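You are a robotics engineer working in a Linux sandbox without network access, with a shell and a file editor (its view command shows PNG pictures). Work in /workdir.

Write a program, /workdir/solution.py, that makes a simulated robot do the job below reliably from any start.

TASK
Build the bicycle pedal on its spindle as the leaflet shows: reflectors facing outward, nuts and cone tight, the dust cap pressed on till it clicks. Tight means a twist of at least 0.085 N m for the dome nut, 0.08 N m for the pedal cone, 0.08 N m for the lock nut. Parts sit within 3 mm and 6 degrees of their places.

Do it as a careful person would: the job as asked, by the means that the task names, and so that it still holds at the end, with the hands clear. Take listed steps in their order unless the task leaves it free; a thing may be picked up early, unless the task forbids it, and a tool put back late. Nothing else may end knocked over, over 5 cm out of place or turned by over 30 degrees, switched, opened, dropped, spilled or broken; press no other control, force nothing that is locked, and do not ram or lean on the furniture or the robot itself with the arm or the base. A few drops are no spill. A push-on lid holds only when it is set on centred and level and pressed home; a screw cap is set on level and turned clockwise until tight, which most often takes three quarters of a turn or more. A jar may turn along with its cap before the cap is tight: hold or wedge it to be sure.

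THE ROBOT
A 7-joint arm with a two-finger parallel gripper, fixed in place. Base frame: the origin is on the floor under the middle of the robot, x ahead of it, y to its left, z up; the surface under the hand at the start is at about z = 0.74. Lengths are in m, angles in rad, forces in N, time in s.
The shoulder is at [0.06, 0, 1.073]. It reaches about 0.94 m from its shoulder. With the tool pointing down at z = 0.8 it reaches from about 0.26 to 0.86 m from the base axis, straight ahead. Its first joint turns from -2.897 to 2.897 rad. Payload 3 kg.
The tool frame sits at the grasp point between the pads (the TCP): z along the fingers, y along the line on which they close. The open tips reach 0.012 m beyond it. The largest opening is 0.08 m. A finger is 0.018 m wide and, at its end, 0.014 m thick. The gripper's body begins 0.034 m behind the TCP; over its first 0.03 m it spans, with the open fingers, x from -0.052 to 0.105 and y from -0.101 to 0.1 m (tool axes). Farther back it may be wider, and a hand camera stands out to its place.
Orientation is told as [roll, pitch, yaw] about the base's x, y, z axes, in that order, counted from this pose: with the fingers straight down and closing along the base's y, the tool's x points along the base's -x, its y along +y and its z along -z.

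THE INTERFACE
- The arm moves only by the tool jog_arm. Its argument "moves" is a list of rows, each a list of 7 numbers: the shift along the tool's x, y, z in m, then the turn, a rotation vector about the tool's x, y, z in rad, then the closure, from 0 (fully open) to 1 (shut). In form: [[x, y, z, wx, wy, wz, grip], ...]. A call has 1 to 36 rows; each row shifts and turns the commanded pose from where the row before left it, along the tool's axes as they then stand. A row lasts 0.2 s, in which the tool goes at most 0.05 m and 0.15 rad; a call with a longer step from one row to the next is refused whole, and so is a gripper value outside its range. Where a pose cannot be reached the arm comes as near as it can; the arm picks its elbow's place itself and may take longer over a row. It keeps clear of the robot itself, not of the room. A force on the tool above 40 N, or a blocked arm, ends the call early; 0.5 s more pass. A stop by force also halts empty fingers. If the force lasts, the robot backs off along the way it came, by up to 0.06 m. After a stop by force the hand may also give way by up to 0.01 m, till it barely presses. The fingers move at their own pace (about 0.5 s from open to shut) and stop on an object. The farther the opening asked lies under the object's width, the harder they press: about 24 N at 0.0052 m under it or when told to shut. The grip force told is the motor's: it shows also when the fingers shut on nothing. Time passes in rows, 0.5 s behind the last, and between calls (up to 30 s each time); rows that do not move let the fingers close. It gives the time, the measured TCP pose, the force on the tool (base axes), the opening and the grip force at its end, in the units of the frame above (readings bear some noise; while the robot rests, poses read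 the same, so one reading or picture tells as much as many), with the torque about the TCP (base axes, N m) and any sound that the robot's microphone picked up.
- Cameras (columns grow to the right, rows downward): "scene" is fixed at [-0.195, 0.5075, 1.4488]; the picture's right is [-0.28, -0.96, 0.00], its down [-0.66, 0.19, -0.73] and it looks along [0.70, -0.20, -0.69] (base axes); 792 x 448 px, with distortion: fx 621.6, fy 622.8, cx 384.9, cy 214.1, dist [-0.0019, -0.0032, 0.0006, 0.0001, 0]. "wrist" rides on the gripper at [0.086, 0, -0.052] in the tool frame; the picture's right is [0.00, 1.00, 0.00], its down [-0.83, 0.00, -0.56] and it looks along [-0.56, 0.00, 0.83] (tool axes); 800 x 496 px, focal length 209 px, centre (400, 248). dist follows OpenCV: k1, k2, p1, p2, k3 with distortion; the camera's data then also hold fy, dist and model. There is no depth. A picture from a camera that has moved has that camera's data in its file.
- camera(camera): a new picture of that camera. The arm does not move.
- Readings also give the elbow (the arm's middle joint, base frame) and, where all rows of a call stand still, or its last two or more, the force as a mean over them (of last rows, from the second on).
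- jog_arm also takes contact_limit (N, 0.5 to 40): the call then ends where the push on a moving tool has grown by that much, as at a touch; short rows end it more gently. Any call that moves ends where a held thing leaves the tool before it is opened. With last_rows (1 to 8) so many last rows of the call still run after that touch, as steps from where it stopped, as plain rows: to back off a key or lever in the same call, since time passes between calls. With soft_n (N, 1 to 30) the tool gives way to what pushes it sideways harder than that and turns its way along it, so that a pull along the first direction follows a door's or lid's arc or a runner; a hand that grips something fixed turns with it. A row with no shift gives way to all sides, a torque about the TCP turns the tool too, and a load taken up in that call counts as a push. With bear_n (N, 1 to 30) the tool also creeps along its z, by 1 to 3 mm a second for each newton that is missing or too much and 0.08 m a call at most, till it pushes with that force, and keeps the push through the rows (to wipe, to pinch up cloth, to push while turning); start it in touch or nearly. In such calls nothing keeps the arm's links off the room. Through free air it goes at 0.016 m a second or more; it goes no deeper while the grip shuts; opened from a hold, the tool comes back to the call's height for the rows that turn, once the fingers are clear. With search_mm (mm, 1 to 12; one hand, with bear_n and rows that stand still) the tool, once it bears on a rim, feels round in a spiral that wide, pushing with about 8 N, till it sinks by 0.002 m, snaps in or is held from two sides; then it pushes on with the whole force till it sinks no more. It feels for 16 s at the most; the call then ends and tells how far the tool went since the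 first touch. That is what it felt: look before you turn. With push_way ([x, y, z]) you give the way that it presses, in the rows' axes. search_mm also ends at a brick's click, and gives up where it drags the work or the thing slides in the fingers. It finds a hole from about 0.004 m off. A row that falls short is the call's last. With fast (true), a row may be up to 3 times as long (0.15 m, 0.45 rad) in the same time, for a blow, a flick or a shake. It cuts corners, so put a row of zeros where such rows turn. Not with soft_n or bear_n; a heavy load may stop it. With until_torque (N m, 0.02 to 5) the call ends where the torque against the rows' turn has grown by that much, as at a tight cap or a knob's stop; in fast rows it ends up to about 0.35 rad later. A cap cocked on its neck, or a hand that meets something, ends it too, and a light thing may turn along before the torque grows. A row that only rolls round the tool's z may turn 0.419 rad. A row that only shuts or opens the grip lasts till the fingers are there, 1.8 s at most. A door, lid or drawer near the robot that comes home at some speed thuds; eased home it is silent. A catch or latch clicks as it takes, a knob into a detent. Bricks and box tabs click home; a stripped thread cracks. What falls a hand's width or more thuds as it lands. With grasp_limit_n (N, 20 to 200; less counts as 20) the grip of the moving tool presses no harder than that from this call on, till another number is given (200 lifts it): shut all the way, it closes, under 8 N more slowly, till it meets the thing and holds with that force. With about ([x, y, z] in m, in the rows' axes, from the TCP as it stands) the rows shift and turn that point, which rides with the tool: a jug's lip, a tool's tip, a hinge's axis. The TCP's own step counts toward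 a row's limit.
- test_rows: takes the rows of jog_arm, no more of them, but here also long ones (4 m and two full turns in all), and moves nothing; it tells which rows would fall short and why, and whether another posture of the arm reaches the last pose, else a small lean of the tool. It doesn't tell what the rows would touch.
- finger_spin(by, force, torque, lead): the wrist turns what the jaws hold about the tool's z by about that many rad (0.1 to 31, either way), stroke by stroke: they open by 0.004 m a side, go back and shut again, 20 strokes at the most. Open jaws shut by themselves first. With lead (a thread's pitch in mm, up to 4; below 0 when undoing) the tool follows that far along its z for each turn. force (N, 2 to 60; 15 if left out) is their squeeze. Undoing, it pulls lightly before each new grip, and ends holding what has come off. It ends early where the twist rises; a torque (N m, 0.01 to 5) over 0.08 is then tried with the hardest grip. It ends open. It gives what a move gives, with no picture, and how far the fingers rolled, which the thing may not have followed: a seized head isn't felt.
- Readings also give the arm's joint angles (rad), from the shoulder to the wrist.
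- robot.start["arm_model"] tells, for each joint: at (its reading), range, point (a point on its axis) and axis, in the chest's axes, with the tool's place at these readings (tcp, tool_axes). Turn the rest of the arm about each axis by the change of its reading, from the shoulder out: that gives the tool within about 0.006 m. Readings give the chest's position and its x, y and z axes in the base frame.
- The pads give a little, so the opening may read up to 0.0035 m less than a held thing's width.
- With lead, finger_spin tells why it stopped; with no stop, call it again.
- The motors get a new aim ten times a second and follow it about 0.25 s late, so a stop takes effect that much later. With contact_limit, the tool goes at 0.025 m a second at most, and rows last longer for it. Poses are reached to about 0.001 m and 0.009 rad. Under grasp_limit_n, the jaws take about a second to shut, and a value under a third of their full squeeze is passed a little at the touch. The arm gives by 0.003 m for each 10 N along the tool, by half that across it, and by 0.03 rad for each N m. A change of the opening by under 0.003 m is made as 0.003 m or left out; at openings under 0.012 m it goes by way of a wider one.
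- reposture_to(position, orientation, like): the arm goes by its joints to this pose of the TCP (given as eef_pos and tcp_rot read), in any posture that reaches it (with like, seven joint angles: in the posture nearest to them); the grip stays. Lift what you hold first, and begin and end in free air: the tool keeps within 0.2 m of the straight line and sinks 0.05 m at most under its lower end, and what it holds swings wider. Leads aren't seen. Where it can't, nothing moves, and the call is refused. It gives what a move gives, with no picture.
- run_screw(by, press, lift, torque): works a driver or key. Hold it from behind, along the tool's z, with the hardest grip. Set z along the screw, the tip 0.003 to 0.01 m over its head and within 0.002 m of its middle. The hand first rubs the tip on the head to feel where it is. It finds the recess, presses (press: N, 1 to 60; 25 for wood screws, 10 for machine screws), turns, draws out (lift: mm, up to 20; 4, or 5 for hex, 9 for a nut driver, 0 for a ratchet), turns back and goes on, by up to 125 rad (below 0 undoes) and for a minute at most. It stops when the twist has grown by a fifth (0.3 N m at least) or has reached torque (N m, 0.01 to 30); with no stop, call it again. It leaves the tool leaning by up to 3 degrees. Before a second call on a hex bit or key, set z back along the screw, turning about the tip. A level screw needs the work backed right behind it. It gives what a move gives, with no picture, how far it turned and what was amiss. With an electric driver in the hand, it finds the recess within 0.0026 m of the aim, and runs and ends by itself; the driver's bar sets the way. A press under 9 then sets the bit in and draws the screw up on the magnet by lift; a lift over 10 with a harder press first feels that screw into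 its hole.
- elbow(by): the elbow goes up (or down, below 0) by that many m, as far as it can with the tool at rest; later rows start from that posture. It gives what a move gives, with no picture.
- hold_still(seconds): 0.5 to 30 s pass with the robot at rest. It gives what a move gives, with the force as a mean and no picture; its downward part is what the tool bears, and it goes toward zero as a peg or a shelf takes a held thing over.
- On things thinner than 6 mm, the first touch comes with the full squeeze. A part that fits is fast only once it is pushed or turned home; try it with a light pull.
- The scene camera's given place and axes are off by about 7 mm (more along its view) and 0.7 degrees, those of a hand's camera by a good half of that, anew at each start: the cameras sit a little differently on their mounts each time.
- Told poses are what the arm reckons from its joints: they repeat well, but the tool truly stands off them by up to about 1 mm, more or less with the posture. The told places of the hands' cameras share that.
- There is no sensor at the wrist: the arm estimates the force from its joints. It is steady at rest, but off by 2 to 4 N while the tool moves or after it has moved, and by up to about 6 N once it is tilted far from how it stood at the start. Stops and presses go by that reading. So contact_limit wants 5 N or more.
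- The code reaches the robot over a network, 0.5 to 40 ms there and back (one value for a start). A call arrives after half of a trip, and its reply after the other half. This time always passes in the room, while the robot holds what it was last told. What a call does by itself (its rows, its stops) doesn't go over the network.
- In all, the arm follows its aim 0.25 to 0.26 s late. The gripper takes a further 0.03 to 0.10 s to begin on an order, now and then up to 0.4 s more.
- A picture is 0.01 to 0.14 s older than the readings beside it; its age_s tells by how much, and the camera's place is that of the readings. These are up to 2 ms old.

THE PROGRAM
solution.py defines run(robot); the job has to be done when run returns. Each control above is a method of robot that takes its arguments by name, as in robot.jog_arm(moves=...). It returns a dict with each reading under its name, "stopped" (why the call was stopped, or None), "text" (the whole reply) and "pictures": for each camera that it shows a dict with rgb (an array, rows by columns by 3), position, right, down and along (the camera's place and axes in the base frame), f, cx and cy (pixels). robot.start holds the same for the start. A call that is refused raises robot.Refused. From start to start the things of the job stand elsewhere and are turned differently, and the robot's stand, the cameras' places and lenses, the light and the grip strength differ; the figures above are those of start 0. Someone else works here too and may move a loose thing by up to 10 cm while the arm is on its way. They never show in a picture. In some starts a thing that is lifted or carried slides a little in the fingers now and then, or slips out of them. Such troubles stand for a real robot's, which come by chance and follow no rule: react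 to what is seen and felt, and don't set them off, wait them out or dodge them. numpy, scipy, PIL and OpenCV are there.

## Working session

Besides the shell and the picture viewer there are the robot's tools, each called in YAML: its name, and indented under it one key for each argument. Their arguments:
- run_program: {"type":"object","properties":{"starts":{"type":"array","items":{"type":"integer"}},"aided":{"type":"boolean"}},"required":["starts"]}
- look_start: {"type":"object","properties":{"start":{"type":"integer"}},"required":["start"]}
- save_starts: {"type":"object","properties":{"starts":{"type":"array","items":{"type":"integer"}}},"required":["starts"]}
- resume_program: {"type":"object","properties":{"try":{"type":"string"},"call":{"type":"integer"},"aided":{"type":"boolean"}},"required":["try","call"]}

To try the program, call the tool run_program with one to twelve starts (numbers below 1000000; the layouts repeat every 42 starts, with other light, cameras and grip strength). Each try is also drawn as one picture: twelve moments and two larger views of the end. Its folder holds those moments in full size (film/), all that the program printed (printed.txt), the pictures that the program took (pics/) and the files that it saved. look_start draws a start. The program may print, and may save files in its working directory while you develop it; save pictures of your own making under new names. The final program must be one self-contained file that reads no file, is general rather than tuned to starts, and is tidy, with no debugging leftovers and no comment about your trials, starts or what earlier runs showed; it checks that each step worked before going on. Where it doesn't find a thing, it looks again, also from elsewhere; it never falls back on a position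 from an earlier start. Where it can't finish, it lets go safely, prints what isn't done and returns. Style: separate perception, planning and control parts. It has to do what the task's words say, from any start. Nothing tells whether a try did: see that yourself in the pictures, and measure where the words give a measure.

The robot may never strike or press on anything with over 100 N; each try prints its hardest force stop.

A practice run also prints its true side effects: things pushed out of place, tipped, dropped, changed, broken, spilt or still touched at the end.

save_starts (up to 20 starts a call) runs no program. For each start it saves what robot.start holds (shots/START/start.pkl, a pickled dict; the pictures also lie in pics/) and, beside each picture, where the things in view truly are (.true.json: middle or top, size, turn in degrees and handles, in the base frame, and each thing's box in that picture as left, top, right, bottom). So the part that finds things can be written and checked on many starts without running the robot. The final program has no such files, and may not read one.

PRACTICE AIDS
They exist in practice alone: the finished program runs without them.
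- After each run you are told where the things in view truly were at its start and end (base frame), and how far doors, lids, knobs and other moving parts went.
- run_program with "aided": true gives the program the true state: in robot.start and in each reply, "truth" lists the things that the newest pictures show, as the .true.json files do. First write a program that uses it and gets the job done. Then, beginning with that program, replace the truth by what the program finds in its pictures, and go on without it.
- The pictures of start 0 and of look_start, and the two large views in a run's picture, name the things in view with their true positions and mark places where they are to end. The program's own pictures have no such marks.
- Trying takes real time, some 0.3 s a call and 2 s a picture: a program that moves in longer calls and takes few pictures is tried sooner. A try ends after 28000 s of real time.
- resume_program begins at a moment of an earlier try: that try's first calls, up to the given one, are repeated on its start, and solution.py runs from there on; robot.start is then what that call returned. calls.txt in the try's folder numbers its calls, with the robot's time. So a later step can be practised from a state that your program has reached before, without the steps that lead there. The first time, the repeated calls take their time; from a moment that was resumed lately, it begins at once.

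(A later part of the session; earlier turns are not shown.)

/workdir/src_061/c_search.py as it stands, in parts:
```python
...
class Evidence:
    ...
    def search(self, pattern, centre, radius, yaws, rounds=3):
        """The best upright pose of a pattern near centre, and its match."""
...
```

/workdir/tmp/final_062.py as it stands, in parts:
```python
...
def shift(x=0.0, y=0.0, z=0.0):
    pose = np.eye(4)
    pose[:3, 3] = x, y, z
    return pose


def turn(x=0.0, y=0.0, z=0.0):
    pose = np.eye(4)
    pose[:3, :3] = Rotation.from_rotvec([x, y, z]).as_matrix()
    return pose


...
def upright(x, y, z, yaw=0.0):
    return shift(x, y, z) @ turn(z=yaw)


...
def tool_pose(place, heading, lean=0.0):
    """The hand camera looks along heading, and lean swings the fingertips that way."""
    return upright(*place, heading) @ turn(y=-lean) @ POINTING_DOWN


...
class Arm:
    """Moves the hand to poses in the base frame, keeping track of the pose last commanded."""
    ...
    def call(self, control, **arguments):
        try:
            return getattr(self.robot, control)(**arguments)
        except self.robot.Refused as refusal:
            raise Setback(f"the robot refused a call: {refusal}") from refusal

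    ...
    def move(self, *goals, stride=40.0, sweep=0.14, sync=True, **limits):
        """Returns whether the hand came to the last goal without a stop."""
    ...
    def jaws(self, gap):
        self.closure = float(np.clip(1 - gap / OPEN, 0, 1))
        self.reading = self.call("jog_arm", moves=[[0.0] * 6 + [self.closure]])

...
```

```bash
cd /workdir && cat dev.py | head -70; grep -n "SQUARE" -B6 -A16 runs/061_start1111/log.txt | cut -c1-170 | head -120
```

```text
# ---- development helpers ----
import pickle,time
T0=time.time()
SHOTS=[]; LOG=open('log.txt','w')
class Spy:
    def __init__(s,robot): s.r=robot; s.start=robot.start; s.Refused=robot.Refused; s.last=robot.start; s.n=0
    def __getattr__(s,name):
        def call(**kw):
            d=getattr(s.r,name)(**kw); s.n+=1
            if name=='camera':
                p=dict(d['pictures'][kw['camera']]); p['tag']=str(s.n); p['cam']=kw['camera']; p['read']={k:v for k,v in s.last.items() if k not in('pictures','truth')}; p['truth']=d.get('truth'); p['mount']=s.arm.mount; del p['rgb']; SHOTS.append(p)
                LOG.write('%d camera %s shot %d\n'%(s.n,kw['camera'],len(SHOTS)-1))
            else:
                if 'eef_pos' in d: s.last=d
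                LOG.write('%d r%.0f %s %s %s\n'%(s.n,time.time()-T0,name,{k:(len(v) if k=='moves' else v) for k,v in kw.items()},brief(d)))
            LOG.flush(); return d
        return call
def brief(d):
    if 'eef_pos' not in d: return d['text']
    x={k:v for k,v in d.items() if k not in ('stopped','text','time','eef_pos','tcp_rot','wrist_force','moment','finger_gap','grasp_force','joint angles','elbow',"joints allow a turn about the tool's z of",'chest position','chest axes','pictures','truth','mean force','arm_model')}
    return 't%.0f %s %s F%s M%s g%.1f/%.0f %s'%(d['time'],np.round(np.array(d['eef_pos'])*1000,1),d['tcp_rot'],d['wrist_force'],d['moment'],d['finger_gap']*1000,d['grasp_force'],'q%.2f '%d['joint angles'][2]+str(x).replace('; the commanded pose now lies on the row\'s line, as far along as the tool got','').replace('the force on the tool changed by as much as was asked','touch') if x else 'q%.2f'%d['joint angles'][2])
def dump(): pickle.dump(SHOTS,open('shots.pkl','wb'))
def tag(t): SHOTS[-1]['tag']=t
def ps(T): return '(%.2f %.2f %.2f yaw %.1f tilt %.1f %.1f)'%(*T[:3,3],np.degrees(yaw_of(T)),np.degrees(T[0,2]),np.degrees(T[1,2]))

def note(*a): LOG.write('# '+' '.join(map(str,a))+'\n'); LOG.flush()
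D=np.radians
cv2.setNumThreads(1)
DROPS=0
STOP=99
def inject(asm,step):
    """practice only: let go of the part somewhere early on its way"""
    shop,arm=asm.shop,asm.arm
    if len(asm.done)>=STOP: raise Unfinished('practice stop')
    rng=np.random.default_rng(int(abs(shop.stand[0,3]))*100+len(asm.done))
    if rng.random()>DROPS*(1.3 if step.kind.tall else .8)/13: return
    def travel(goal):
        if not (shop.held is step.part and norm((goal-shop.stand)[:2,3])<60): return Workshop.travel(shop,goal)
        del shop.travel
        rows,poses=arm.rows_to(route(arm.aim,goal,arm.gap,shop.obstacles(),shop.load()),40,.14)
        k=int(rng.integers(0,min(12,max(1,len(rows)-3)))); rows=[[0.]*6+[1.]]*2+rows[:k+2]
        rows=[r[:6]+[1-(arm.gap+12)/OPEN if i>=k else 1.] for i,r in enumerate(rows)]
        arm.reading=arm.call('jog_arm',moves=rows); arm.aim=arm.measured; arm.jaws(0)
        note('INJECTED',step.name,k,arm.aim[:3,3].round()); raise Dropped
    shop.travel=travel
572-#  seen tread (-0.12 0.08 0.05 yaw 18.5 tilt -0.1 0.1) 0.87
573-#   edges 0.71 0.69 [1.   0.95]
574-#  seen tread (-0.36 0.15 0.16 yaw -11.6 tilt -0.0 0.0) 0.85
575-#   edges 0.80 0.80 [0.91 0.84]
576-#  seen dome nut (-0.11 -0.10 0.69 yaw -0.0 tilt -0.0 0.0) 0.90
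577-# STEP dome nut
578:#  SQUARE 18.5 lag 0.0
579-374 r1542 jog_arm {'moves': 2} t811 [338.2 674.5 911.9] [0.0, 0.002, -0.262] F[-2.2, -1.9, 1.1] M[0.16, -0.38, 0.22] g21.7/0 q0.00
580-375 r1543 jog_arm {'moves': 1} t812 [338.2 674.5 911.9] [0.0, 0.002, -0.262] F[-2.2, -2.1, 1.1] M[0.19, -0.37, 0.22] g43.5/0 q0.00
581-376 r1546 jog_arm {'moves': 24} t817 [290.2 704.6 911.7] [0.004, 0.003, 2.664] F[0.1, -1.9, 2.2] M[0.24, -0.1, 0.09] g43.5/0 q0.51
582-377 r1547 elbow {'by': 0.2} t818 [289.9 704.2 911.9] [0.004, 0.003, 2.662] F[-0.7, -1.7, 1.1] M[0.26, -0.15, 0.03] g43.5/0 q0.33 {'out of reach, approached as far as 
583-#   elbow -61 -> -40 [-0.5 -0.4  0.2]
584-378 r1549 jog_arm {'moves': 20, 'contact_limit': 9} t823 [290.1 704.4 842.5] [0.004, 0.003, 2.662] F[-0.6, -1.4, 2.4] M[0.19, -0.13, 0.09] g43.5/0 q0.32
585-379 r1552 jog_arm {'moves': 1} t824 [290.1 704.4 842.5] [0.004, 0.003, 2.662] F[-0.5, -1.3, 2.2] M[0.21, -0.11, 0.08] g23.8/28 q0.32
586-380 r1569 jog_arm {'moves': 13} t827 [292.6 709.  842.7] [0.005, 0.0, 2.33] F[-3.7, -4.8, 2.4] M[0.11, -0.1, 0.38] g24.9/29 q0.26
587-381 r1574 jog_arm {'moves': 1} t828 [292.7 709.  842.8] [0.005, 0.0, 2.326] F[-0.3, -1.9, 0.0] M[0.24, -0.1, 0.12] g35.7/0 q0.26
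588-382 r1576 jog_arm {'moves': 8} t830 [319.3 692.  911.5] [-0.005, 0.0, 1.832] F[-3.3, -1.0, 0.7] M[0.12, -0.33, 0.1] g35.7/0 q0.20
589-383 camera wrist shot 89
590-384 r1580 jog_arm {'moves': 18} t834 [337.6 673.8 912.4] [0.004, -0.002, -0.255] F[-1.4, -1.1, 1.9] M[0.17, -0.25, 0.19] g35.7/0 q-0.17
591-385 camera wrist shot 90
592-#  frame (0.14 0.76 38.26 yaw -3.1 tilt 0.2 -0.5)
593-#   edges 0.70 0.69 [1. 1.]
594-#  seen tread (-0.34 -0.63 0.29 yaw 13.8 tilt -0.3 0.2) 0.85
595-#   edges 0.66 0.68 [1. 1.]
596-#  seen tread (-0.38 0.47 0.32 yaw -12.1 tilt -0.0 -0.1) 0.83
597:#  SQUARE 13.8 lag 11.5
598-386 r1587 jog_arm {'moves': 2} t839 [337.5 673.8 912.4] [0.004, -0.002, -0.255] F[-1.3, -1.2, 1.9] M[0.18, -0.24, 0.17] g35.7/0 q-0.17
599-387 r1587 jog_arm {'moves': 1} t840 [337.5 673.8 912.4] [0.003, -0.002, -0.264] F[-1.6, -1.3, 1.5] M[0.18, -0.28, 0.16] g43.9/0 q-0.17
600-388 r1590 jog_arm {'moves': 24} t846 [292.2 707.5 911.9] [0.003, 0.005, 2.541] F[-0.6, -2.7, 0.6] M[0.3, -0.15, 0.12] g43.9/0 q0.32
601-389 r1592 jog_arm {'moves': 20, 'contact_limit': 9} t850 [291.4 707.4 842.6] [0.003, 0.005, 2.541] F[-0.3, -0.9, 2.0] M[0.08, -0.08, 0.14] g43.9/0 q0.30
602-390 r1595 jog_arm {'moves': 1} t851 [291.4 707.4 842.6] [0.005, 0.005, 2.541] F[-0.3, -0.9, 1.9] M[0.11, -0.09, 0.16] g23.8/29 q0.30
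603-391 r1611 jog_arm {'moves': 16} t855 [294.1 711.4 843. ] [0.011, 0.005, 2.138] F[-6.2, -6.3, 5.4] M[0.18, -0.31, 0.59] g25.1/30 q0.24
604-392 r1617 jog_arm {'moves': 1} t856 [294.2 711.3 843.1] [0.011, 0.005, 2.14] F[-1.3, -1.6, 2.5] M[0.17, -0.26, 0.07] g36.3/0 q0.24
605-393 r1618 jog_arm {'moves': 7} t858 [320.6 692.4 911.7] [0.002, 0.002, 1.836] F[-0.7, -0.3, -0.3] M[0.08, -0.19, 0.16] g36.3/0 q0.21
606-394 camera wrist shot 91
607-395 r1621 jog_arm {'moves': 18} t863 [338.1 674.  912.1] [-0.005, 0.0, -0.256] F[-0.5, -0.5, 0.7] M[0.04, -0.06, 0.19] g36.3/0 q-0.14
608-396 camera wrist shot 92
609-#  frame (0.34 0.44 38.26 yaw -3.0 tilt 0.2 -0.5)
610-#   edges 0.73 0.73 [1. 1.]
611-#  seen tread (-0.25 -0.59 0.28 yaw 6.9 tilt -0.2 0.1) 0.87
612-#   edges 0.80 0.76 [1. 1.]
613-#  seen tread (-0.35 0.55 0.16 yaw -12.0 tilt 0.1 -0.3) 0.90
614:#  SQUARE 12.0 lag 11.5
615-397 r1628 jog_arm {'moves': 2} t868 [338.2 674.  912.2] [-0.005, 0.0, -0.255] F[-0.5, -0.4, 0.6] M[0.03, -0.06, 0.18] g36.3/0 q-0.14
616-398 r1628 jog_arm {'moves': 1} t868 [338.2 674.  912.2] [-0.005, 0.0, -0.255] F[-0.5, -0.5, 0.5] M[0.04, -0.08, 0.19] g44.3/0 q-0.14
617-399 r1631 jog_arm {'moves': 20} t873 [350.3 643.4 911.6] [0.007, 0.01, 2.099] F[-1.2, -1.7, 2.7] M[0.21, -0.16, 0.04] g44.3/0 q0.27
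618-400 r1633 jog_arm {'moves': 20, 'contact_limit': 9} t878 [350.9 642.9 843.1] [0.007, 0.01, 2.098] F[-1.2, -0.7, 2.4] M[0.09, -0.22, 0.07] g44.3/0 q0.23
619-401 r1637 jog_arm {'moves': 1} t879 [351.  642.8 843.2] [0.007, 0.01, 2.098] F[-0.9, -0.9, 2.4] M[0.1, -0.22, 0.04] g23.2/29 q0.23
620-402 r1652 jog_arm {'moves': 18} t883 [357.7 650.1 843.4] [0.009, 0.009, 2.585] F[-2.2, -4.9, 3.5] M[0.29, -0.31, -0.35] g24.3/29 q0.31
621-403 r1654 jog_arm {'moves': 1} t884 [357.7 650.2 842. ] [0.008, 0.007, 2.604] F[-1.4, -3.2, 0.7] M[0.32, -0.25, 0.15] g36.3/0 q0.32
622-404 r1655 jog_arm {'moves': 7} t886 [309.  680.7 911.5] [0.0, 0.0, 2.883] F[0.5, -1.6, 0.7] M[0.28, -0.09, 0.05] g36.3/0 q0.41
623-405 camera wrist shot 93
624-406 r1659 jog_arm {'moves': 22} t891 [337.4 681.7 911.7] [-0.002, 0.002, 0.264] F[-0.5, -2.3, 0.2] M[0.32, -0.05, 0.07] g36.3/0 q-0.05
625-407 camera wrist shot 94
626-#  frame (0.67 0.66 38.42 yaw 0.7 tilt 0.3 -0.5)
627-#   edges 0.84 0.82 [0.72 1.  ]
628-#  seen tread (-0.37 -0.65 0.55 yaw 4.6 tilt -0.2 0.3) 0.92
629-#   edges 0.69 0.67 [1. 1.]
630-#  seen tread (-0.93 1.12 0.12 yaw 8.2 tilt 0.1 -0.1) 0.84
--
980-650 camera wrist shot 121
981-#  frame (-0.10 0.79 38.22 yaw -2.7 tilt 0.1 -0.6)
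982-#   edges 0.81 0.81 [1. 1. 1.]
983-#  seen tread (-0.26 -0.67 0.98 yaw 6.4 tilt -0.2 0.3) 0.90
984-#   edges 0.72 0.68 [1. 1. 1.]
985-#  seen tread (-0.46 1.08 0.24 yaw 8.1 tilt -0.0 -0.2) 0.86
986:#  SQUARE 8.1 lag 1.7
987-651 r2916 jog_arm {'moves': 2} t1729 [313.  667.  911.9] [0.002, 0.002, -2.358] F[-0.2, -1.7, 0.3] M[0.22, -0.01, 0.08] g22.8/0 q0.31
988-652 r2916 jog_arm {'moves': 1} t1730 [313.  667.  911.8] [0.002, 0.002, -2.358] F[-0.2, -1.7, 0.3] M[0.23, -0.01, 0.08] g43.9/0 q0.31
989-653 r2918 jog_arm {'moves': 14} t1733 [354.7 646.5 911.9] [0.009, 0.005, 2.449] F[-0.4, -0.2, 2.0] M[-0.05, -0.12, 0.02] g43.9/0 q0.04
990-654 r2920 jog_arm {'moves': 20, 'contact_limit': 9} t1738 [354.4 646.8 843.2] [0.009, 0.005, 2.449] F[-1.9, 0.3, 1.1] M[0.02, -0.16, 0.2] g43.9/0 q0.03
991-655 r2923 jog_arm {'moves': 1} t1739 [354.7 647.  843.2] [0.005, 0.005, 2.449] F[-0.3, 1.5, 0.9] M[0.08, -0.22, 0.18] g23.9/29 q0.03
992-656 r2934 jog_arm {'moves': 7} t1741 [353.6 645.2 843.5] [0.003, 0.0, 2.29] F[1.4, 2.6, 1.6] M[0.24, -0.2, 0.29] g24.5/29 q0.01
993-657 r2937 jog_arm {'moves': 1} t1741 [353.  644.5 842.9] [0.009, 0.004, 2.281] F[-0.5, -0.5, 0.4] M[0.14, -0.14, 0.08] g35.5/0 q0.01
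994-658 r2939 jog_arm {'moves': 13} t1744 [308.9 673.5 912.2] [0.003, 0.0, -2.882] F[-0.6, -0.7, 0.2] M[0.1, -0.18, 0.16] g35.5/0 q0.22
995-659 camera wrist shot 122
996-660 r2942 jog_arm {'moves': 18} t1749 [327.3 691.6 911.9] [0.003, 0.0, 1.309] F[-0.8, -0.8, 0.9] M[0.08, -0.11, 0.17] g35.5/0 q-0.17
997-661 camera wrist shot 123
998-662 r2944 jog_arm {'moves': 15} t1752 [337.8 673.7 911.5] [0.002, 0.0, -0.264] F[-0.5, -0.3, 1.5] M[0.07, -0.09, 0.01] g35.5/0 q-0.43
999-663 camera wrist shot 124
1000-#  frame (-0.43 0.50 38.36 yaw -3.0 tilt -0.1 -0.4)
1001-#   edges 0.78 0.77 [1. 1. 1.]
1002-#  seen tread (-0.36 -0.52 0.55 yaw 6.1 tilt -0.1 0.3) 0.89
1003-#   edges 0.79 0.76 [1.   1.   0.87]
1004-#  seen tread (-0.22 0.23 0.25 yaw 6.1 tilt -0.2 -0.1) 0.89
1005:#  SQUARE 6.1 lag 7.9
1006-664 r2954 jog_arm {'moves': 2} t1759 [337.7 673.7 911.5] [0.002, 0.0, -0.262] F[-0.2, -0.3, 1.5] M[0.07, -0.07, 0.02] g35.5/0 q-0.43
1007-665 r2955 jog_arm {'moves': 1} t1760 [337.8 673.7 911.5] [0.002, 0.0, -0.262] F[-0.5, -0.2, 1.5] M[0.07, -0.08, 0.02] g43.5/0 q-0.43
1008-666 r2958 jog_arm {'moves': 23} t1766 [354.9 646.  911.3] [0.003, -0.002, 2.407] F[-0.9, 0.5, 2.5] M[0.03, -0.11, 0.22] g43.5/0 q0.02
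1009-667 r2960 jog_arm {'moves': 20, 'contact_limit': 9} t1770 [354.9 645.7 842.6] [0.003, -0.002, 2.407] F[0.1, -1.7, 1.0] M[0.23, 0.0, 0.12] g43.5/0 q0.03
1010-668 r2963 jog_arm {'moves': 1} t1771 [354.9 645.7 842.6] [0.003, -0.002, 2.407] F[0.1, -1.9, 1.2] M[0.27, -0.01, 0.12] g23.8/29 q0.03
1011-669 r2975 jog_arm {'moves': 9} t1773 [353.8 643.7 843. ] [0.004, 0.0, 2.187] F[3.2, 1.4, 3.4] M[0.07, -0.15, 0.37] g24.7/29 q-0.03
1012-670 r2978 jog_arm {'moves': 1} t1774 [352.3 643.1 842.6] [0.007, 0.0, 2.176] F[0.7, 0.0, 1.2] M[0.12, 0.01, 0.06] g35.7/0 q-0.03
1013-671 r2981 jog_arm {'moves': 13} t1777 [309.5 673.4 911.4] [0.003, 0.002, -2.882] F[1.0, -0.6, 0.2] M[0.13, -0.04, 0.13] g35.7/0 q0.20
1014-672 camera wrist shot 125
1015-673 r2983 jog_arm {'moves': 18} t1782 [327.5 692.4 911.7] [0.0, 0.002, 1.311] F[-0.6, -0.8, 1.7] M[0.12, -0.09, 0.1] g35.7/0 q-0.15
1016-674 camera wrist shot 126
1017-675 r2986 jog_arm {'moves': 15} t1785 [337.8 674.  911.7] [0.0, 0.0, -0.264] F[-1.3, -1.0, 1.9] M[0.15, -0.2, 0.14] g35.7/0 q-0.45
1018-676 camera wrist shot 127
1019-#  frame (-0.16 0.54 38.56 yaw -3.0 tilt -0.1 -0.3)
1020-#   edges 0.74 0.74 [1. 1. 1.]
1021-#  seen tread (-0.46 -0.40 0.58 yaw 6.0 tilt -0.0 0.2) 0.87
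1022-#   edges 0.80 0.78 [1.  1.  0.8]
1023-#  seen tread (-0.14 0.35 0.94 yaw 5.4 tilt -0.2 -0.1) 0.90
1024:#  SQUARE 6.0 lag 11.5
1025-677 r2996 jog_arm {'moves': 2} t1792 [337.9 673.9 911.7] [0.0, 0.0, -0.264] F[-1.3, -1.0, 1.9] M[0.17, -0.2, 0.12] g35.7/0 q-0.45
1026-678 r2997 jog_arm {'moves': 1} t1793 [337.9 673.9 911.7] [0.0, 0.0, -0.264] F[-1.3, -1.1, 1.8] M[0.17, -0.19, 0.12] g43.7/0 q-0.45
1027-679 r3000 jog_arm {'moves': 23} t1798 [293.6 709.3 911.5] [0.002, 0.002, 2.409] F[-1.5, -1.4, -0.6] M[0.25, -0.27, 0.1] g43.7/0 q0.02
1028-680 r3002 jog_arm {'moves': 20, 'contact_limit': 9} t1803 [293.3 708.7 843.1] [0.002, 0.002, 2.409] F[-1.0, -0.8, 0.7] M[0.04, -0.05, 0.21] g43.7/0 q0.03
1029-681 r3007 jog_arm {'moves': 1} t1804 [293.2 708.8 842.7] [0.0, 0.0, 2.409] F[-1.2, -0.7, 0.4] M[0.09, -0.01, 0.22] g23.9/29 q0.03
1030-682 r3020 jog_arm {'moves': 11} t1807 [296.8 711.4 843. ] [0.003, -0.002, 2.119] F[-2.1, -0.4, 2.6] M[0.09, -0.33, 0.2] g23.9/29 q-0.02
1031-683 r3022 jog_arm {'moves': 1} t1808 [296.8 711.4 842.9] [0.003, -0.002, 2.119] F[-2.0, -0.7, 2.0] M[0.04, -0.3, 0.09] g35.9/0 q-0.02
1032-684 r3024 jog_arm {'moves': 14} t1811 [334.6 687.9 911.5] [0.002, 0.002, 0.787] F[-2.0, 0.9, 0.0] M[-0.04, -0.31, 0.18] g35.9/0 q-0.25
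1033-685 camera wrist shot 128
1034-686 r3027 jog_arm {'moves': 18} t1816 [309.6 681.9 911.2] [-0.002, 0.004, 2.88] F[0.3, -0.3, 1.0] M[0.09, -0.1, 0.15] g35.9/0 q0.10
1035-687 camera wrist shot 129
1036-688 r3030 jog_arm {'moves': 15} t1819 [319.4 663.2 912.1] [0.002, -0.002, -1.833] F[0.5, 0.5, 1.4] M[0.02, 0.03, 0.09] g35.9/0 q0.38
1037-689 camera wrist shot 130
1038-#  frame (-0.16 0.19 38.33 yaw -2.9 tilt -0.0 -0.1)
1039-#   edges 0.83 0.83 [1.   0.96 1.  ]
```

```bash
cd /workdir && cat > tmp/sq.py <<'E'
import glob,re,numpy as np
rows=[]
for f in sorted(glob.glob('/workdir/runs/0[3-6]*_start*/log.txt')):
    L=open(f).read().split('\n')
    step=''
    for i,l in enumerate(L):
        if l.startswith('# STEP'): step=l[7:]
        if 'SQUARE' in l and 'lag' in l:
            seq=[]
            for m in L[i+1:i+14]:
                if 'camera' in m: break
                r=re.search(r"t\d+ \[([^\]]*)\] \[([^\]]*)\] F\[([^\]]*)\] M\[([^\]]*)\] g([\d.-]+)/([\d-]+)(.*)",m)
                if r: seq.append((np.array(r[1].split(),float),eval(r[3]),eval(r[4]),float(r[5]),int(r[6]),r[7]))
            k=[j for j,s in enumerate(seq) if s[4]>10]
            if len(k)>=2 and k[-1]+1<len(seq):
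                a,b,c=seq[k[0]],seq[k[-1]],seq[k[-1]+1]
                rows.append((abs(b[2][2]-a[2][2]),f.split('/')[-2],step,l[3:],b[3],b[4],np.hypot(*b[1][:2]).round(1),c[3],np.round(np.subtract(c[1],a[1]),1).tolist(),'stop' in ''.join(s[5] for s in seq[k[0]:])))
rows.sort(reverse=True)
print(len(rows), np.percentile([r[0] for r in rows],[10,50,75,90,95,99]))
for r in rows[:25]: print('%.2f'%r[0],*r[1:])
print([r for r in rows if r[-1]])
E
python3 tmp/sq.py
```

```text
187 [0.03  0.3   0.63  0.864 0.937 1.03 ]
1.05 042_start90 dust cap SQUARE 5.1 lag 1.7 24.3 41 4.8 36.1 [-0.4, -0.1, -1.3] False
1.03 054_start1092 dust cap SQUARE 2.7 lag 2.7 24.1 36 1.0 36.1 [-0.4, -0.2, -0.8] True
1.03 048_start1050 dust cap SQUARE 5.6 lag 5.8 24.6 39 11.9 35.9 [0.1, 2.0, 0.0] False
1.01 048_start1055 dust cap SQUARE 11.3 lag 0.0 24.8 27 6.2 35.8 [0.2, 1.2, -0.4] False
1.00 037_start51 dust cap SQUARE 2.9 lag 1.7 24.1 42 4.0 36.1 [-1.0, -1.1, -0.4] False
0.99 061_start1114 dust cap SQUARE 3.8 lag 1.7 24.2 33 2.7 36.1 [0.4, -0.2, -0.3] False
0.98 054_start1102 dust cap SQUARE 2.9 lag 4.6 24.2 28 2.6 36.3 [1.0, -1.2, -0.2] False
0.96 044_start1035 dust cap SQUARE 5.0 lag 1.7 24.1 43 2.4 36.2 [-1.3, -1.8, -1.6] False
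0.95 048_start1049 dust cap SQUARE 2.3 lag 7.8 24.5 37 6.2 35.4 [-1.4, -1.8, -0.7] False
0.94 048_start1048 dust cap SQUARE 2.8 lag 4.5 24.2 38 3.3 36.2 [2.3, -0.7, -4.1] False
0.93 054_start1099 upper ball race SQUARE 10.4 lag 0.0 24.3 45 1.4 36.2 [-1.6, 1.2, 0.1] False
0.93 048_start1050 dust cap SQUARE 6.5 lag 0.2 24.4 39 8.0 36.3 [0.6, 0.6, -0.6] False
0.93 048_start1055 dust cap SQUARE 10.3 lag 10.3 25.0 27 9.7 36.0 [1.9, 0.3, -1.5] False
0.93 042_start100 dust cap SQUARE 7.7 lag 1.7 24.3 42 2.3 36.4 [-0.3, -0.7, 0.4] False
0.90 051_start1068 dome nut SQUARE 12.2 lag 0.0 24.1 44 3.4 36.3 [0.0, 0.3, -1.4] False
0.90 054_start1096 dust cap SQUARE 3.8 lag 1.7 24.2 36 3.2 36.2 [-0.2, 1.1, -1.7] False
0.88 054_start1099 dust cap SQUARE 4.1 lag 4.3 24.3 45 3.8 36.5 [-0.3, -1.3, -0.6] False
0.88 051_start1073 dust cap SQUARE 3.0 lag 1.7 23.7 35 1.7 35.7 [1.1, 1.1, -2.4] True
0.87 051_start1074 dust cap SQUARE 4.8 lag 4.8 23.9 40 1.1 36.0 [1.6, 0.9, -2.0] False
0.86 042_start90 dust cap SQUARE 3.0 lag 0.0 23.9 41 2.6 36.1 [0.1, 3.3, -2.3] False
0.81 048_start1050 dust cap SQUARE 5.2 lag 1.7 24.4 39 2.7 36.3 [-1.8, -0.6, 0.4] False
0.81 061_start1109 dust cap SQUARE 2.7 lag 9.2 24.7 32 3.0 35.7 [-0.4, 0.8, 0.7] False
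0.80 051_start1074 dust cap SQUARE 5.6 lag 0.0 23.6 40 5.9 36.3 [1.0, -0.4, 0.2] False
0.79 061_start1115 dust cap SQUARE 4.3 lag 7.8 24.5 23 6.3 35.7 [-1.2, -2.1, -1.4] False
0.73 048_start1051 dust cap SQUARE 4.4 lag 1.7 24.4 33 3.6 36.2 [-0.4, -1.1, 0.7] False
[(1.03, '054_start1092', 'dust cap', 'SQUARE 2.7 lag 2.7', 24.1, 36, np.float64(1.0), 36.1, [-0.4, -0.2, -0.8], True), (0.8799999999999999, '051_start1073', 'dust cap', 'SQUARE 3.0 lag 1.7', 23.7, 35, np.float64(1.7), 35.7, [1.1, 1.1, -2.4], True), (0.56, '061_start1105', 'dust cap', 'SQUARE 4.5 lag 1.7', 24.1, 26, np.float64(1.4), 36.0, [-1.1, 0.5, -0.5], True), (0.49999999999999994, '051_start1073', 'dust cap', 'SQUARE 2.8 lag 4.5', 24.3, 35, np.float64(1.5), 36.3, [0.3, -1.0, -0.6], True), (0.45999999999999996, '054_start1092', 'dust cap', 'SQUARE 6.0 lag 1.7', 23.9, 36, np.float64(3.1), 35.9, [-1.9, -0.1, -1.6], True), (0.43000000000000005, '044_start1031', 'dust cap', 'SQUARE 2.9 lag 1.7', 24.2, 26, np.float64(3.1), 36.2, [1.0, -0.1, 0.7], True), (0.05000000000000002, '044_start1031', 'reflector', 'SQUARE 35.1 lag 0.0', 23.2, 26, np.float64(0.8), 36.2, [1.2, 1.0, 0.1], True), (0.030000000000000002, '048_start1056', 'dust cap', 'SQUARE 5.2 lag 1.7', 23.1, 29, np.float64(2.5), 36.1, [-0.4, -0.4, 0.6], True), (0.03, '048_start1056', 'dust cap', 'SQUARE 2.3 lag 4.1', 22.9, 29, np.float64(1.6), 34.5, [2.9, -6.0, -1.4], True), (0.020000000000000004, '054_start1092', 'dust cap', 'SQUARE 4.3 lag 0.0', 23.4, 35, np.float64(2.9), 35.6, [0.0, 0.7, 0.4], True), (0.010000000000000009, '050_start1058', 'dust cap', 'SQUARE 3.4 lag 5.1', 23.6, 34, np.float64(5.2), 35.5, [0.9, -0.7, -0.4], True), (0.01, '050_start1058', 'dust cap', 'SQUARE 5.1 lag 1.7', 23.9, 34, np.float64(3.9), 35.9, [-1.6, -0.6, -0.6], True), (0.009999999999999995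, '061_start1105', 'dome nut', 'SQUARE 28.7 lag 0.0', 23.2, 26, np.float64(1.2), 36.2, [0.0, -0.7, -0.3], True)]
```

```bash
cd /workdir && grep -n "SQUARE 2.3 lag 4.1" -A12 runs/048_start1056/log.txt | cut -c1-260; cat > solution.py <<'E'
import numpy as np
def run(robot):
    def show(tag, r):
        print(tag, np.round(r["eef_pos"],4), np.round(r["tcp_rot"],3), r["wrist_force"], r["moment"], r["finger_gap"], (r["stopped"] or "")[:60], r.get("heard"))
    show("start", robot.start)
    c = 1 - 36/80
    show("open", robot.jog_arm(moves=[[0.0]*6+[c]]))
    show("open", robot.jog_arm(moves=[[0.0]*6+[c]]))
    robot.camera(camera="wrist")
    for i in range(6):
        show("out", robot.jog_arm(moves=[[-0.003,0,0,0,0,0,c]]*1))
    robot.camera(camera="wrist")
    for i in range(4):
        show("up", robot.jog_arm(moves=[[0,0,-0.01,0,0,0,c]]*1))
    robot.camera(camera="wrist")
E
```

```text
1299:#  SQUARE 2.3 lag 4.1
1300-830 r3077 jog_arm {'moves': 2} t1993 [ 637.8 -375.2  911.8] [0.0, 0.0, -1.835] F[0.6, -1.7, -2.8] M[0.31, 0.01, -0.07] g35.9/0 q-0.39
1301-831 r3077 jog_arm {'moves': 1} t1994 [ 637.8 -375.2  911.8] [0.0, 0.0, -1.835] F[0.6, -1.7, -2.8] M[0.3, 0.03, -0.06] g44.0/0 q-0.39
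1302-832 r3080 jog_arm {'moves': 22} t1999 [ 672.6 -329.2  911.7] [0.005, -0.001, 0.796] F[-0.1, -1.2, -0.4] M[0.17, -0.1, 0.09] g44.0/0 q0.08
1303-833 r3083 jog_arm {'moves': 20, 'contact_limit': 9} t2004 [ 672.5 -328.8  842.4] [0.005, -0.001, 0.796] F[-0.9, -1.2, -0.5] M[0.32, -0.19, -0.05] g44.0/0 q0.07
1304-834 r3088 jog_arm {'moves': 1} t2004 [ 672.5 -328.8  842.3] [0.005, -0.001, 0.796] F[-0.6, -1.0, -0.6] M[0.31, -0.2, -0.02] g22.7/29 q0.07
1305-835 r3103 jog_arm {'moves': 6} t2006 [ 674.1 -330.7  842.5] [0.004, -0.005, 0.672] F[-1.2, -1.0, 0.8] M[0.2, -0.18, 0.01] g22.9/29 q0.05
1306-836 r3109 jog_arm {'moves': 1} t2007 [ 674.3 -333.3  842.6] [0.009, -0.005, 0.677] F[2.3, -7.0, -2.0] M[0.41, -0.1, 0.19] g34.5/0 q0.05
1307-837 r3115 jog_arm {'moves': 13} t2008 [ 674.1 -333.4  843.3] [0.012, -0.012, 0.676] F[5.9, -5.7, -4.4] M[0.39, -0.32, -0.09] g34.5/0 q0.06 {'stops so far': '1, the hardest at 44 N', 'stopped in row 2': 'the force on the tool passed its limit at 44 N (the 
1308-# SETBACK the arm was stopped: stopped in row 2: the force on the tool passed its limit at 44 N (the readings are from after the stop); the commanded pose is now the measured one [ 674. -334.  844.]
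1309-838 r3121 jog_arm {'moves': 6} t2009 [ 673.7 -332.9  842.8] [0.007, -0.01, 0.675] F[7.1, -6.3, -4.8] M[0.22, -0.26, -0.1] g34.1/0 q0.06 {'stops so far': '2, the hardest at 63 N', 'stopped in row 3': 'the force on the tool passed its limit at 63 N (the rea
1310-839 r3127 jog_arm {'moves': 6} t2010 [ 673.7 -332.9  842.8] [0.009, -0.014, 0.675] F[7.8, -4.7, -5.7] M[0.08, -0.32, -0.05] g34.3/0 q0.06 {'stops so far': '3, the hardest at 63 N', 'stopped in row 3': 'the force on the tool passed its limit at 58 N (the r
1311-840 r3133 jog_arm {'moves': 13} t2011 [ 673.8 -332.9  843.2] [0.012, -0.014, 0.676] F[6.9, -4.0, -5.3] M[0.22, -0.38, -0.03] g34.3/0 q0.06 {'stops so far': '4, the hardest at 63 N', 'stopped in row 2': 'the force on the tool passed its limit at 43 N (the 
```

resume_program:
  try: "062_start1121"
  call: 386
  aided: true

```text
start 1121: the program ran to its end; ended at 794 s after 15 calls; force stops 2, the hardest at 42 N; side effects: pedal tread1 is still touched; pedal plate is still touched; picture: runs/064_start1121/film.png
truly, at the start (base frame, m): pedal ball race middle [0.466, 0.392, 0.762], turned -39.0 degrees; pedal ball race middle [0.5, 0.445, 0.762], turned -39.0 degrees; pedal frame middle [0.094, 0.639, 0.782], turned -46.0 degrees; rubber tread middle [0.222, 0.555, 0.774], turned 145.0 degrees; pedal reflector middle [0.407, 0.521, 0.779], turned 141.0 degrees; rubber tread middle [0.322, 0.765, 0.774], turned 161.0 degrees; pedal reflector middle [0.446, 0.489, 0.779], turned -39.0 degrees; end plate middle [0.393, 0.448, 0.764], turned -39.0 degrees; dome nut middle [0.358, 0.624, 0.747], turned -146.0 degrees; dome nut middle [0.221, 0.619, 0.747], turned -42.0 degrees; pedal cone middle [0.524, 0.53, 0.745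], turned -21.0 degrees; lock nut middle [0.594, 0.472, 0.744], turned 134.0 degrees; dust cap middle [0.117, 0.505, 0.757], turned 43.0 degrees
truly, at the end (base frame, m): pedal ball race middle [0.289, 0.571, 0.78], turned -80.0 degrees; pedal ball race middle [0.5, 0.445, 0.762], turned -39.0 degrees; pedal frame middle [0.287, 0.574, 0.86], turned -47.0 degrees; rubber tread middle [0.308, 0.553, 0.857], turned -40.0 degrees; rubber tread middle [0.267, 0.595, 0.853], turned 142.0 degrees; pedal reflector middle [0.315, 0.547, 0.861], turned -40.0 degrees; end plate middle [0.286, 0.576, 0.891], turned -48.0 degrees; dome nut middle [0.268, 0.597, 0.899], turned -55.0 degrees; dome nut middle [0.045, 0.727, 0.747], turned 139.0 degrees; pedal cone middle [0.524, 0.53, 0.745], turned -21.0 degrees; lock nut middle [0.594, 0.472, 0.744], turned 134.0 degrees; dust cap middle [0.117, 0.505, 0.757], turned 43.0 degrees; pedal parts board middle [0.436, 0.453, 0.753], turned -39.0 degrees; pedal leaflet middle [0.509, 0.816, 0.873], turned -37.0 degrees; snap ring middle [0.05, 0.866, 0.762], turned -45.0 degrees; hub ball race middle [0.004, 0.824, 0.762], turned -45.0 degrees
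start [0.2564 0.6029 0.8443] [5.000e-03 2.000e-03 2.386e+00] [-5.3, -9.3, 2.5] [0.32, 0.14, 2.02] 0.0242  None
open [0.2549 0.6013 0.8446] [-0.003  0.004  2.379] [-1.7, -5.9, 3.8] [0.1, -0.04, 0.08] 0.0281 stopped in row 1: the force on the tool passed its limit at  None
open [0.2526 0.5992 0.8441] [-0.003  0.004  2.379] [-3.9, -8.7, 1.3] [0.23, 0.37, -0.06] 0.0351  None
out [0.2526 0.5994 0.8441] [0.005 0.005 2.377] [-2.1, -16.4, 3.6] [0.51, 0.31, -0.03] 0.0347  None
out [0.2527 0.5996 0.8441] [0.005 0.007 2.375] [0.7, -23.6, 5.1] [0.57, 0.29, -0.06] 0.0343  None
out [0.2525 0.5997 0.8437] [0.005 0.009 2.373] [3.4, -27.7, 5.8] [0.59, 0.29, -0.02] 0.0343  None
out [0.2524 0.5998 0.8437] [0.005 0.011 2.37 ] [8.2, -32.8, 6.9] [0.61, 0.3, -0.04] 0.0343  None
out [0.252  0.5992 0.844 ] [0.    0.007 2.369] [-0.9, -10.0, 3.7] [0.47, 0.41, 0.14] 0.0355 stopped in row 1: the force on the tool passed its limit at  None
out [0.2522 0.5994 0.844 ] [2.000e-03 7.000e-03 2.369e+00] [1.7, -16.1, 4.6] [0.54, 0.41, 0.16] 0.0351  None
up [0.2522 0.5997 0.8498] [0.009 0.005 2.361] [2.7, -7.2, -5.9] [0.21, 0.51, -0.05] 0.0359  None
up [0.2522 0.6002 0.859 ] [0.01  0.005 2.358] [3.4, -9.6, -5.6] [0.51, 0.49, -0.21] 0.0359  None
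up [0.2521 0.6003 0.8687] [0.01  0.005 2.358] [4.0, -9.3, -6.0] [0.44, 0.44, -0.16] 0.0359  None
up [0.2502 0.6026 0.8812] [0.009 0.01  2.367] [2.4, -2.6, -4.1] [-0.01, 0.46, -0.02] 0.0363  None
```

```bash
cd /workdir && sed -n 1311,1330p runs/048_start1056/log.txt | cut -c1-220; cat > solution.py <<'E'
import numpy as np
def run(robot):
    def show(tag, r):
        print(tag, np.round(r["eef_pos"],4), np.round(r["tcp_rot"],3), r["wrist_force"], r["moment"], r["finger_gap"], (r["stopped"] or "")[:20], r.get("heard"))
    show("start", robot.start)
    c = 1 - 36/80
    show("open", robot.jog_arm(moves=[[0.0]*6+[c]]))
    show("open", robot.jog_arm(moves=[[0.0]*6+[c]]))
    for g in (42,48,54,60,66):
        c=1-g/80
        show("open", robot.jog_arm(moves=[[0.0]*6+[c]]))
    for i in range(3):
        show("up", robot.jog_arm(moves=[[0,0,-0.01,0,0,0,c]]*1))
E
```

```text
840 r3133 jog_arm {'moves': 13} t2011 [ 673.8 -332.9  843.2] [0.012, -0.014, 0.676] F[6.9, -4.0, -5.3] M[0.22, -0.38, -0.03] g34.3/0 q0.06 {'stops so far': '4, the hardest at 63 N', 'stopped in row 2': 'the force on the 
# SETBACK the arm was stopped: stopped in row 2: the force on the tool passed its limit at 43 N (the readings are from after the stop); the commanded pose is now the measured one [ 674. -333.  844.]
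841 r3138 jog_arm {'moves': 6} t2012 [ 671.2 -331.2  844.9] [0.019, -0.009, 0.673] F[-2.9, -0.5, -0.1] M[0.19, -0.33, -0.19] g32.1/0 q0.06 {'stops so far': '5, the hardest at 63 N', 'stopped in row 3': 'the force on the 
842 r3141 jog_arm {'moves': 6} t2014 [ 671.3 -331.7  909.4] [0.021, -0.009, 0.673] F[-0.4, -1.0, -1.9] M[0.08, -0.03, -0.06] g35.6/0 q0.06 {'stops so far': '5, the hardest at 63 N'}
843 r3143 jog_arm {'moves': 12} t2017 [ 638.4 -346.2  912.1] [0.004, -0.005, 1.834] F[-0.8, -3.0, 0.4] M[0.19, 0.05, -0.05] g35.6/0 q0.25 {'stops so far': '5, the hardest at 63 N'}
844 camera wrist shot 168
845 r3145 jog_arm {'moves': 18} t2021 [ 655.8 -364.4  911.6] [0.002, 0.005, -0.264] F[0.8, 0.5, -1.4] M[0.11, 0.07, -0.15] g35.6/0 q-0.12 {'stops so far': '5, the hardest at 63 N'}
846 camera wrist shot 169
847 r3148 jog_arm {'moves': 15} t2024 [ 637.7 -374.8  912.2] [0.0, 0.0, -1.829] F[1.3, 0.4, -2.9] M[0.02, 0.0, -0.04] g35.6/0 q-0.40 {'stops so far': '5, the hardest at 63 N'}
848 camera wrist shot 170
#  frame (0.59 0.37 38.34 yaw 1.3 tilt 0.0 -0.1)
#   edges 0.72 0.73 [0.9  0.87 0.98]
#  seen tread (-0.36 -0.30 1.35 yaw -5.2 tilt -0.1 -0.1) 0.86
#   edges 0.77 0.74 [0.98 0.99 1.  ]
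#  seen tread (-0.22 0.08 0.06 yaw -1.8 tilt -0.2 -0.0) 0.88
#  SQUARE 5.2 lag 1.7
849 r3160 jog_arm {'moves': 2} t2033 [ 637.8 -374.8  912.2] [0.0, 0.0, -1.829] F[1.3, 0.5, -2.9] M[0.01, 0.01, -0.03] g35.6/0 q-0.40 {'stops so far': '5, the hardest at 63 N'}
850 r3161 jog_arm {'moves': 1} t2033 [ 637.8 -374.8  912.2] [0.0, 0.0, -1.829] F[1.3, 0.4, -2.9] M[0.0, 0.01, -0.04] g43.8/0 q-0.40 {'stops so far': '5, the hardest at 63 N'}
851 r3164 jog_arm {'moves': 22} t2038 [ 672.7 -329.1  911.9] [0.007, 0.001, 0.716] F[-2.1, -0.6, -0.1] M[0.13, -0.36, -0.08] g43.8/0 q0.06 {'stops so far': '5, the hardest at 63 N'}
852 r3166 jog_arm {'moves': 20, 'contact_limit': 9} t2043 [ 672.4 -328.8  842.7] [0.007, 0.001, 0.716] F[-0.7, -0.9, -0.9] M[0.2, -0.03, 0.02] g43.8/0 q0.05 {'stops so far': '5, the hardest at 63 N'}
```

resume_program:
  try: "062_start1121"
  call: 386

```text
start 1121: the program ran to its end; ended at 797 s after 10 calls; force stops 2, the hardest at 46 N; side effects: pedal tread1 is still touched; pedal plate is still touched; picture: runs/065_start1121/film.png
truly, at the start (base frame, m): pedal ball race middle [0.466, 0.392, 0.762], turned -39.0 degrees; pedal ball race middle [0.5, 0.445, 0.762], turned -39.0 degrees; pedal frame middle [0.094, 0.639, 0.782], turned -46.0 degrees; rubber tread middle [0.222, 0.555, 0.774], turned 145.0 degrees; pedal reflector middle [0.407, 0.521, 0.779], turned 141.0 degrees; rubber tread middle [0.322, 0.765, 0.774], turned 161.0 degrees; pedal reflector middle [0.446, 0.489, 0.779], turned -39.0 degrees; end plate middle [0.393, 0.448, 0.764], turned -39.0 degrees; dome nut middle [0.358, 0.624, 0.747], turned -146.0 degrees; dome nut middle [0.221, 0.619, 0.747], turned -42.0 degrees; pedal cone middle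 [0.524, 0.53, 0.745], turned -21.0 degrees; lock nut middle [0.594, 0.472, 0.744], turned 134.0 degrees; dust cap middle [0.117, 0.505, 0.757], turned 43.0 degrees
truly, at the end (base frame, m): pedal ball race middle [0.5, 0.445, 0.762], turned -39.0 degrees; pedal frame middle [0.289, 0.572, 0.837], turned -48.0 degrees; rubber tread middle [0.309, 0.551, 0.832], turned -41.0 degrees; rubber tread middle [0.268, 0.594, 0.832], turned 141.0 degrees; pedal reflector middle [0.316, 0.545, 0.836], turned -41.0 degrees; end plate middle [0.289, 0.572, 0.868], turned -48.0 degrees; dome nut middle [0.271, 0.593, 0.877], turned -55.0 degrees; dome nut middle [0.045, 0.727, 0.747], turned 139.0 degrees; pedal cone middle [0.524, 0.53, 0.745], turned -21.0 degrees; lock nut middle [0.594, 0.472, 0.744], turned 134.0 degrees; dust cap middle [0.117, 0.505, 0.757], turned 43.0 degrees; pedal parts board middle [0.436, 0.453, 0.753], turned -39.0 degrees; pedal leaflet middle [0.509, 0.816, 0.873], turned -37.0 degrees; hub ball race middle [0.004, 0.824, 0.762], turned -45.0 degrees; snap ring middle [0.05, 0.866, 0.762], turned -45.0 degrees; sprocket middle [-0.03, 0.904, 0.762], turned -35.0 degrees
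start [0.2564 0.6029 0.8443] [5.000e-03 2.000e-03 2.386e+00] [-5.3, -9.3, 2.5] [0.32, 0.14, 2.02] 0.0242  None
open [0.2549 0.6013 0.8446] [-0.003  0.004  2.379] [-1.7, -5.9, 3.8] [0.1, -0.04, 0.08] 0.0281 stopped in row 1: th None
open [0.2526 0.5992 0.8441] [-0.003  0.004  2.379] [-3.9, -8.7, 1.3] [0.23, 0.37, -0.06] 0.0351  None
open [0.2506 0.5969 0.844 ] [-5.000e-03  2.000e-03  2.379e+00] [-6.0, -8.6, 2.1] [0.27, 0.24, -0.06] 0.041  None
open [0.2484 0.5947 0.844 ] [-0.005  0.     2.379] [-4.9, -8.3, 1.2] [0.1, 0.31, 0.0] 0.0468  None
open [0.2462 0.5928 0.8437] [-0.005 -0.004  2.379] [-4.2, -7.6, 2.2] [0.22, 0.35, 0.05] 0.0526  None
open [0.2445 0.5907 0.8438] [-0.005 -0.004  2.379] [-5.1, -8.4, 1.0] [0.41, 0.31, -0.03] 0.0585  None
open [0.2421 0.5882 0.8438] [-0.005 -0.005  2.379] [-4.8, -8.2, 1.8] [0.44, 0.3, 0.02] 0.0655  None
up [0.2436 0.5898 0.8446] [0.012 0.    2.378] [-2.7, -3.5, 0.9] [0.29, 0.09, -0.09] 0.0608 stopped in row 1: th None
up [0.2423 0.5884 0.8509] [0.026 0.    2.374] [-2.9, -4.8, -4.0] [0.31, 0.28, -0.21] 0.0655  None
up [0.2427 0.5891 0.861 ] [ 2.200e-02 -2.000e-03  2.367e+00] [-3.0, -4.6, -4.0] [0.19, 0.38, -0.25] 0.0655  None
```

```bash
cd /workdir && cat > solution.py <<'E'
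import numpy as np
def run(robot):
    def show(tag, r):
        print(tag, np.round(r["eef_pos"],4), np.round(r["tcp_rot"],3), r["wrist_force"], r["moment"], r["finger_gap"], (r["stopped"] or "")[:20], r.get("heard"))
    show("start", robot.start)
    c = 1 - 36/80
    show("open", robot.jog_arm(moves=[[0.0]*6+[c]]))
    show("open", robot.jog_arm(moves=[[0.0]*6+[c]]))
    for w in (.06,.06,-.06,-.06,-.06,-.06,.06,.06):
        show("roll %.2f"%w, robot.jog_arm(moves=[[0.0]*5+[w,c]]*1+[[0.0]*6+[c]]))
    for i in range(2):
        show("up", robot.jog_arm(moves=[[0,0,-0.01,0,0,0,c]]*1))
E
```

```text
(no output)
```

resume_program:
  try: "062_start1121"
  call: 386

```text
start 1121: the program ran to its end; ended at 795 s after 12 calls; force stops 1, the hardest at 40 N; side effects: none; picture: runs/066_start1121/film.png
truly, at the start (base frame, m): pedal ball race middle [0.466, 0.392, 0.762], turned -39.0 degrees; pedal ball race middle [0.5, 0.445, 0.762], turned -39.0 degrees; pedal frame middle [0.094, 0.639, 0.782], turned -46.0 degrees; rubber tread middle [0.222, 0.555, 0.774], turned 145.0 degrees; pedal reflector middle [0.407, 0.521, 0.779], turned 141.0 degrees; rubber tread middle [0.322, 0.765, 0.774], turned 161.0 degrees; pedal reflector middle [0.446, 0.489, 0.779], turned -39.0 degrees; end plate middle [0.393, 0.448, 0.764], turned -39.0 degrees; dome nut middle [0.358, 0.624, 0.747], turned -146.0 degrees; dome nut middle [0.221, 0.619, 0.747], turned -42.0 degrees; pedal cone middle [0.524, 0.53, 0.745], turned -21.0 degrees; lock nut middle [0.594, 0.472, 0.744], turned 134.0 degrees; dust cap middle [0.117, 0.505, 0.757], turned 43.0 degrees
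truly, at the end (base frame, m): pedal ball race middle [0.5, 0.445, 0.762], turned -39.0 degrees; pedal frame middle [0.288, 0.572, 0.821], turned -47.0 degrees; rubber tread middle [0.309, 0.551, 0.816], turned -40.0 degrees; rubber tread middle [0.267, 0.593, 0.816], turned 143.0 degrees; pedal reflector middle [0.316, 0.545, 0.819], turned -40.0 degrees; end plate middle [0.288, 0.572, 0.852], turned -46.0 degrees; dome nut middle [0.269, 0.592, 0.861], turned -54.0 degrees; dome nut middle [0.045, 0.727, 0.747], turned 139.0 degrees; pedal cone middle [0.524, 0.53, 0.745], turned -21.0 degrees; lock nut middle [0.594, 0.472, 0.744], turned 134.0 degrees; dust cap middle [0.117, 0.505, 0.757], turned 43.0 degrees; pedal parts board middle [0.436, 0.453, 0.753], turned -39.0 degrees; pedal leaflet middle [0.509, 0.816, 0.873], turned -37.0 degrees; snap ring middle [0.05, 0.866, 0.762], turned -45.0 degrees; hub ball race middle [0.004, 0.824, 0.762], turned -45.0 degrees; pawl middle [-0.028, 0.793, 0.757], turned -45.0 degrees
start [0.2564 0.6029 0.8443] [5.000e-03 2.000e-03 2.386e+00] [-5.3, -9.3, 2.5] [0.32, 0.14, 2.02] 0.0242  None
open [0.2549 0.6013 0.8446] [-0.003  0.004  2.379] [-1.7, -5.9, 3.8] [0.1, -0.04, 0.08] 0.0281 stopped in row 1: th None
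open [0.2526 0.5992 0.8441] [-0.003  0.004  2.379] [-3.9, -8.7, 1.3] [0.23, 0.37, -0.06] 0.0351  None
roll 0.06 [0.2525 0.5996 0.8442] [6.000e-03 2.000e-03 2.346e+00] [-5.3, -10.3, 1.6] [0.37, 0.13, 0.63] 0.0351  None
roll 0.06 [0.252  0.6005 0.8442] [0.004 0.004 2.295] [-4.2, -8.4, 2.9] [0.57, 0.08, 0.84] 0.0351  None
roll -0.06 [0.2518 0.6001 0.8442] [0.003 0.003 2.309] [-8.5, -9.9, 1.7] [0.29, 0.15, -0.54] 0.0347  None
roll -0.06 [0.251  0.5989 0.8442] [0.005 0.004 2.354] [-10.3, -12.1, 3.6] [0.36, 0.19, -0.74] 0.0343  None
roll -0.06 [0.2511 0.5976 0.8443] [ 9.000e-03 -2.000e-03  2.415e+00] [-9.9, -17.8, 5.1] [0.49, 0.28, -0.85] 0.0339  None
roll -0.06 [0.2556 0.6024 0.8441] [0.012 0.004 2.501] [1.0, -1.2, -0.8] [-0.06, 0.21, 0.11] 0.0363  None
roll 0.06 [0.2553 0.6021 0.8442] [0.012 0.003 2.438] [-0.2, -0.6, -0.1] [0.2, 0.23, -0.1] 0.0363  None
roll 0.06 [0.2554 0.602  0.8441] [0.012 0.003 2.381] [0.0, -0.6, 0.5] [0.27, 0.09, 0.01] 0.0363  None
up [0.2551 0.6018 0.8536] [0.012 0.003 2.382] [0.2, 0.1, -0.5] [0.08, 0.38, 0.13] 0.0363  None
up [0.255  0.6018 0.8637] [0.012 0.003 2.382] [-0.5, -0.6, 0.1] [0.19, 0.17, -0.01] 0.0363  None
```

```bash
cd /workdir && cat > tmp/exp_stick.py <<'E'

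def run(robot):
    arm=Arm(robot); rng=np.random.default_rng(1)
    def side(base): return ((arm.force-base)@arm.aim[:3,1]).round(1)
    arm.jaws(36); arm.jaws(36); arm.aim=arm.measured
    s=arm.aim; arm.move(s@turn(z=.12),s@turn(z=-.2),s,s,sweep=.06,sync=False)
    print('freed',arm.force,arm.gap)
    rod=upright(267.3,593.1,844-1,np.radians(138))
    out=open('exp.txt','w')
    for i in range(120):
        slow=i%2
        e=rng.normal(0,.05); T=rod@turn(z=e)@shift(16+rng.uniform(-1.5,1.5),rng.uniform(-1,1),0)
        T=T@tool_pose((0,0,0),0)
        if T[:3,0]@s[:3,0]<0: T=T@turn(z=pi)
        arm.jaws(44); arm.move(T,T,stride=4); base=arm.force
        arm.closure=1.0
        arm.reading=arm.call('jog_arm',moves=[[0.]*6+[1.]],grasp_limit_n=190 if slow else 200)
        st=bool(arm.reading['stopped']); g=arm.gap; gf=arm.reading['grasp_force']
        if st: arm.aim=arm.measured
        G=rod@turn(z=rng.choice([-1,1])*rng.uniform(.03,.15))@inv(rod)@T
        arm.move(G,G,sweep=.03,sync=False); m=arm.reading['moment'][2]
        arm.jaws(36); st2=bool(arm.reading['stopped'])
        if st2: arm.aim=arm.measured; arm.jaws(36)
        f=side(base); d=(inv(G)@arm.measured)[1,3]; line=f'{i} slow{slow} stop{int(st)}{int(st2)} g{g:.1f}/{gf:.0f} M{m:.2f} f{f} d{d:.1f} gap{arm.gap:.1f}'
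        for a in (.15,.25,.35):
            if abs(f)<4.5: break
            s0=arm.aim; arm.move(s0@turn(z=a),s0@turn(z=-a),s0,s0,sweep=.06,sync=False); f=side(base); line+=f' -> {f}'
        out.write(line+'\n'); out.flush()
        arm.aim=arm.measured
    arm.move(shift(z=60)@arm.aim,stride=6)
E
cat tmp/final_062.py tmp/exp_stick.py > solution.py
```

```text
(no output)
```

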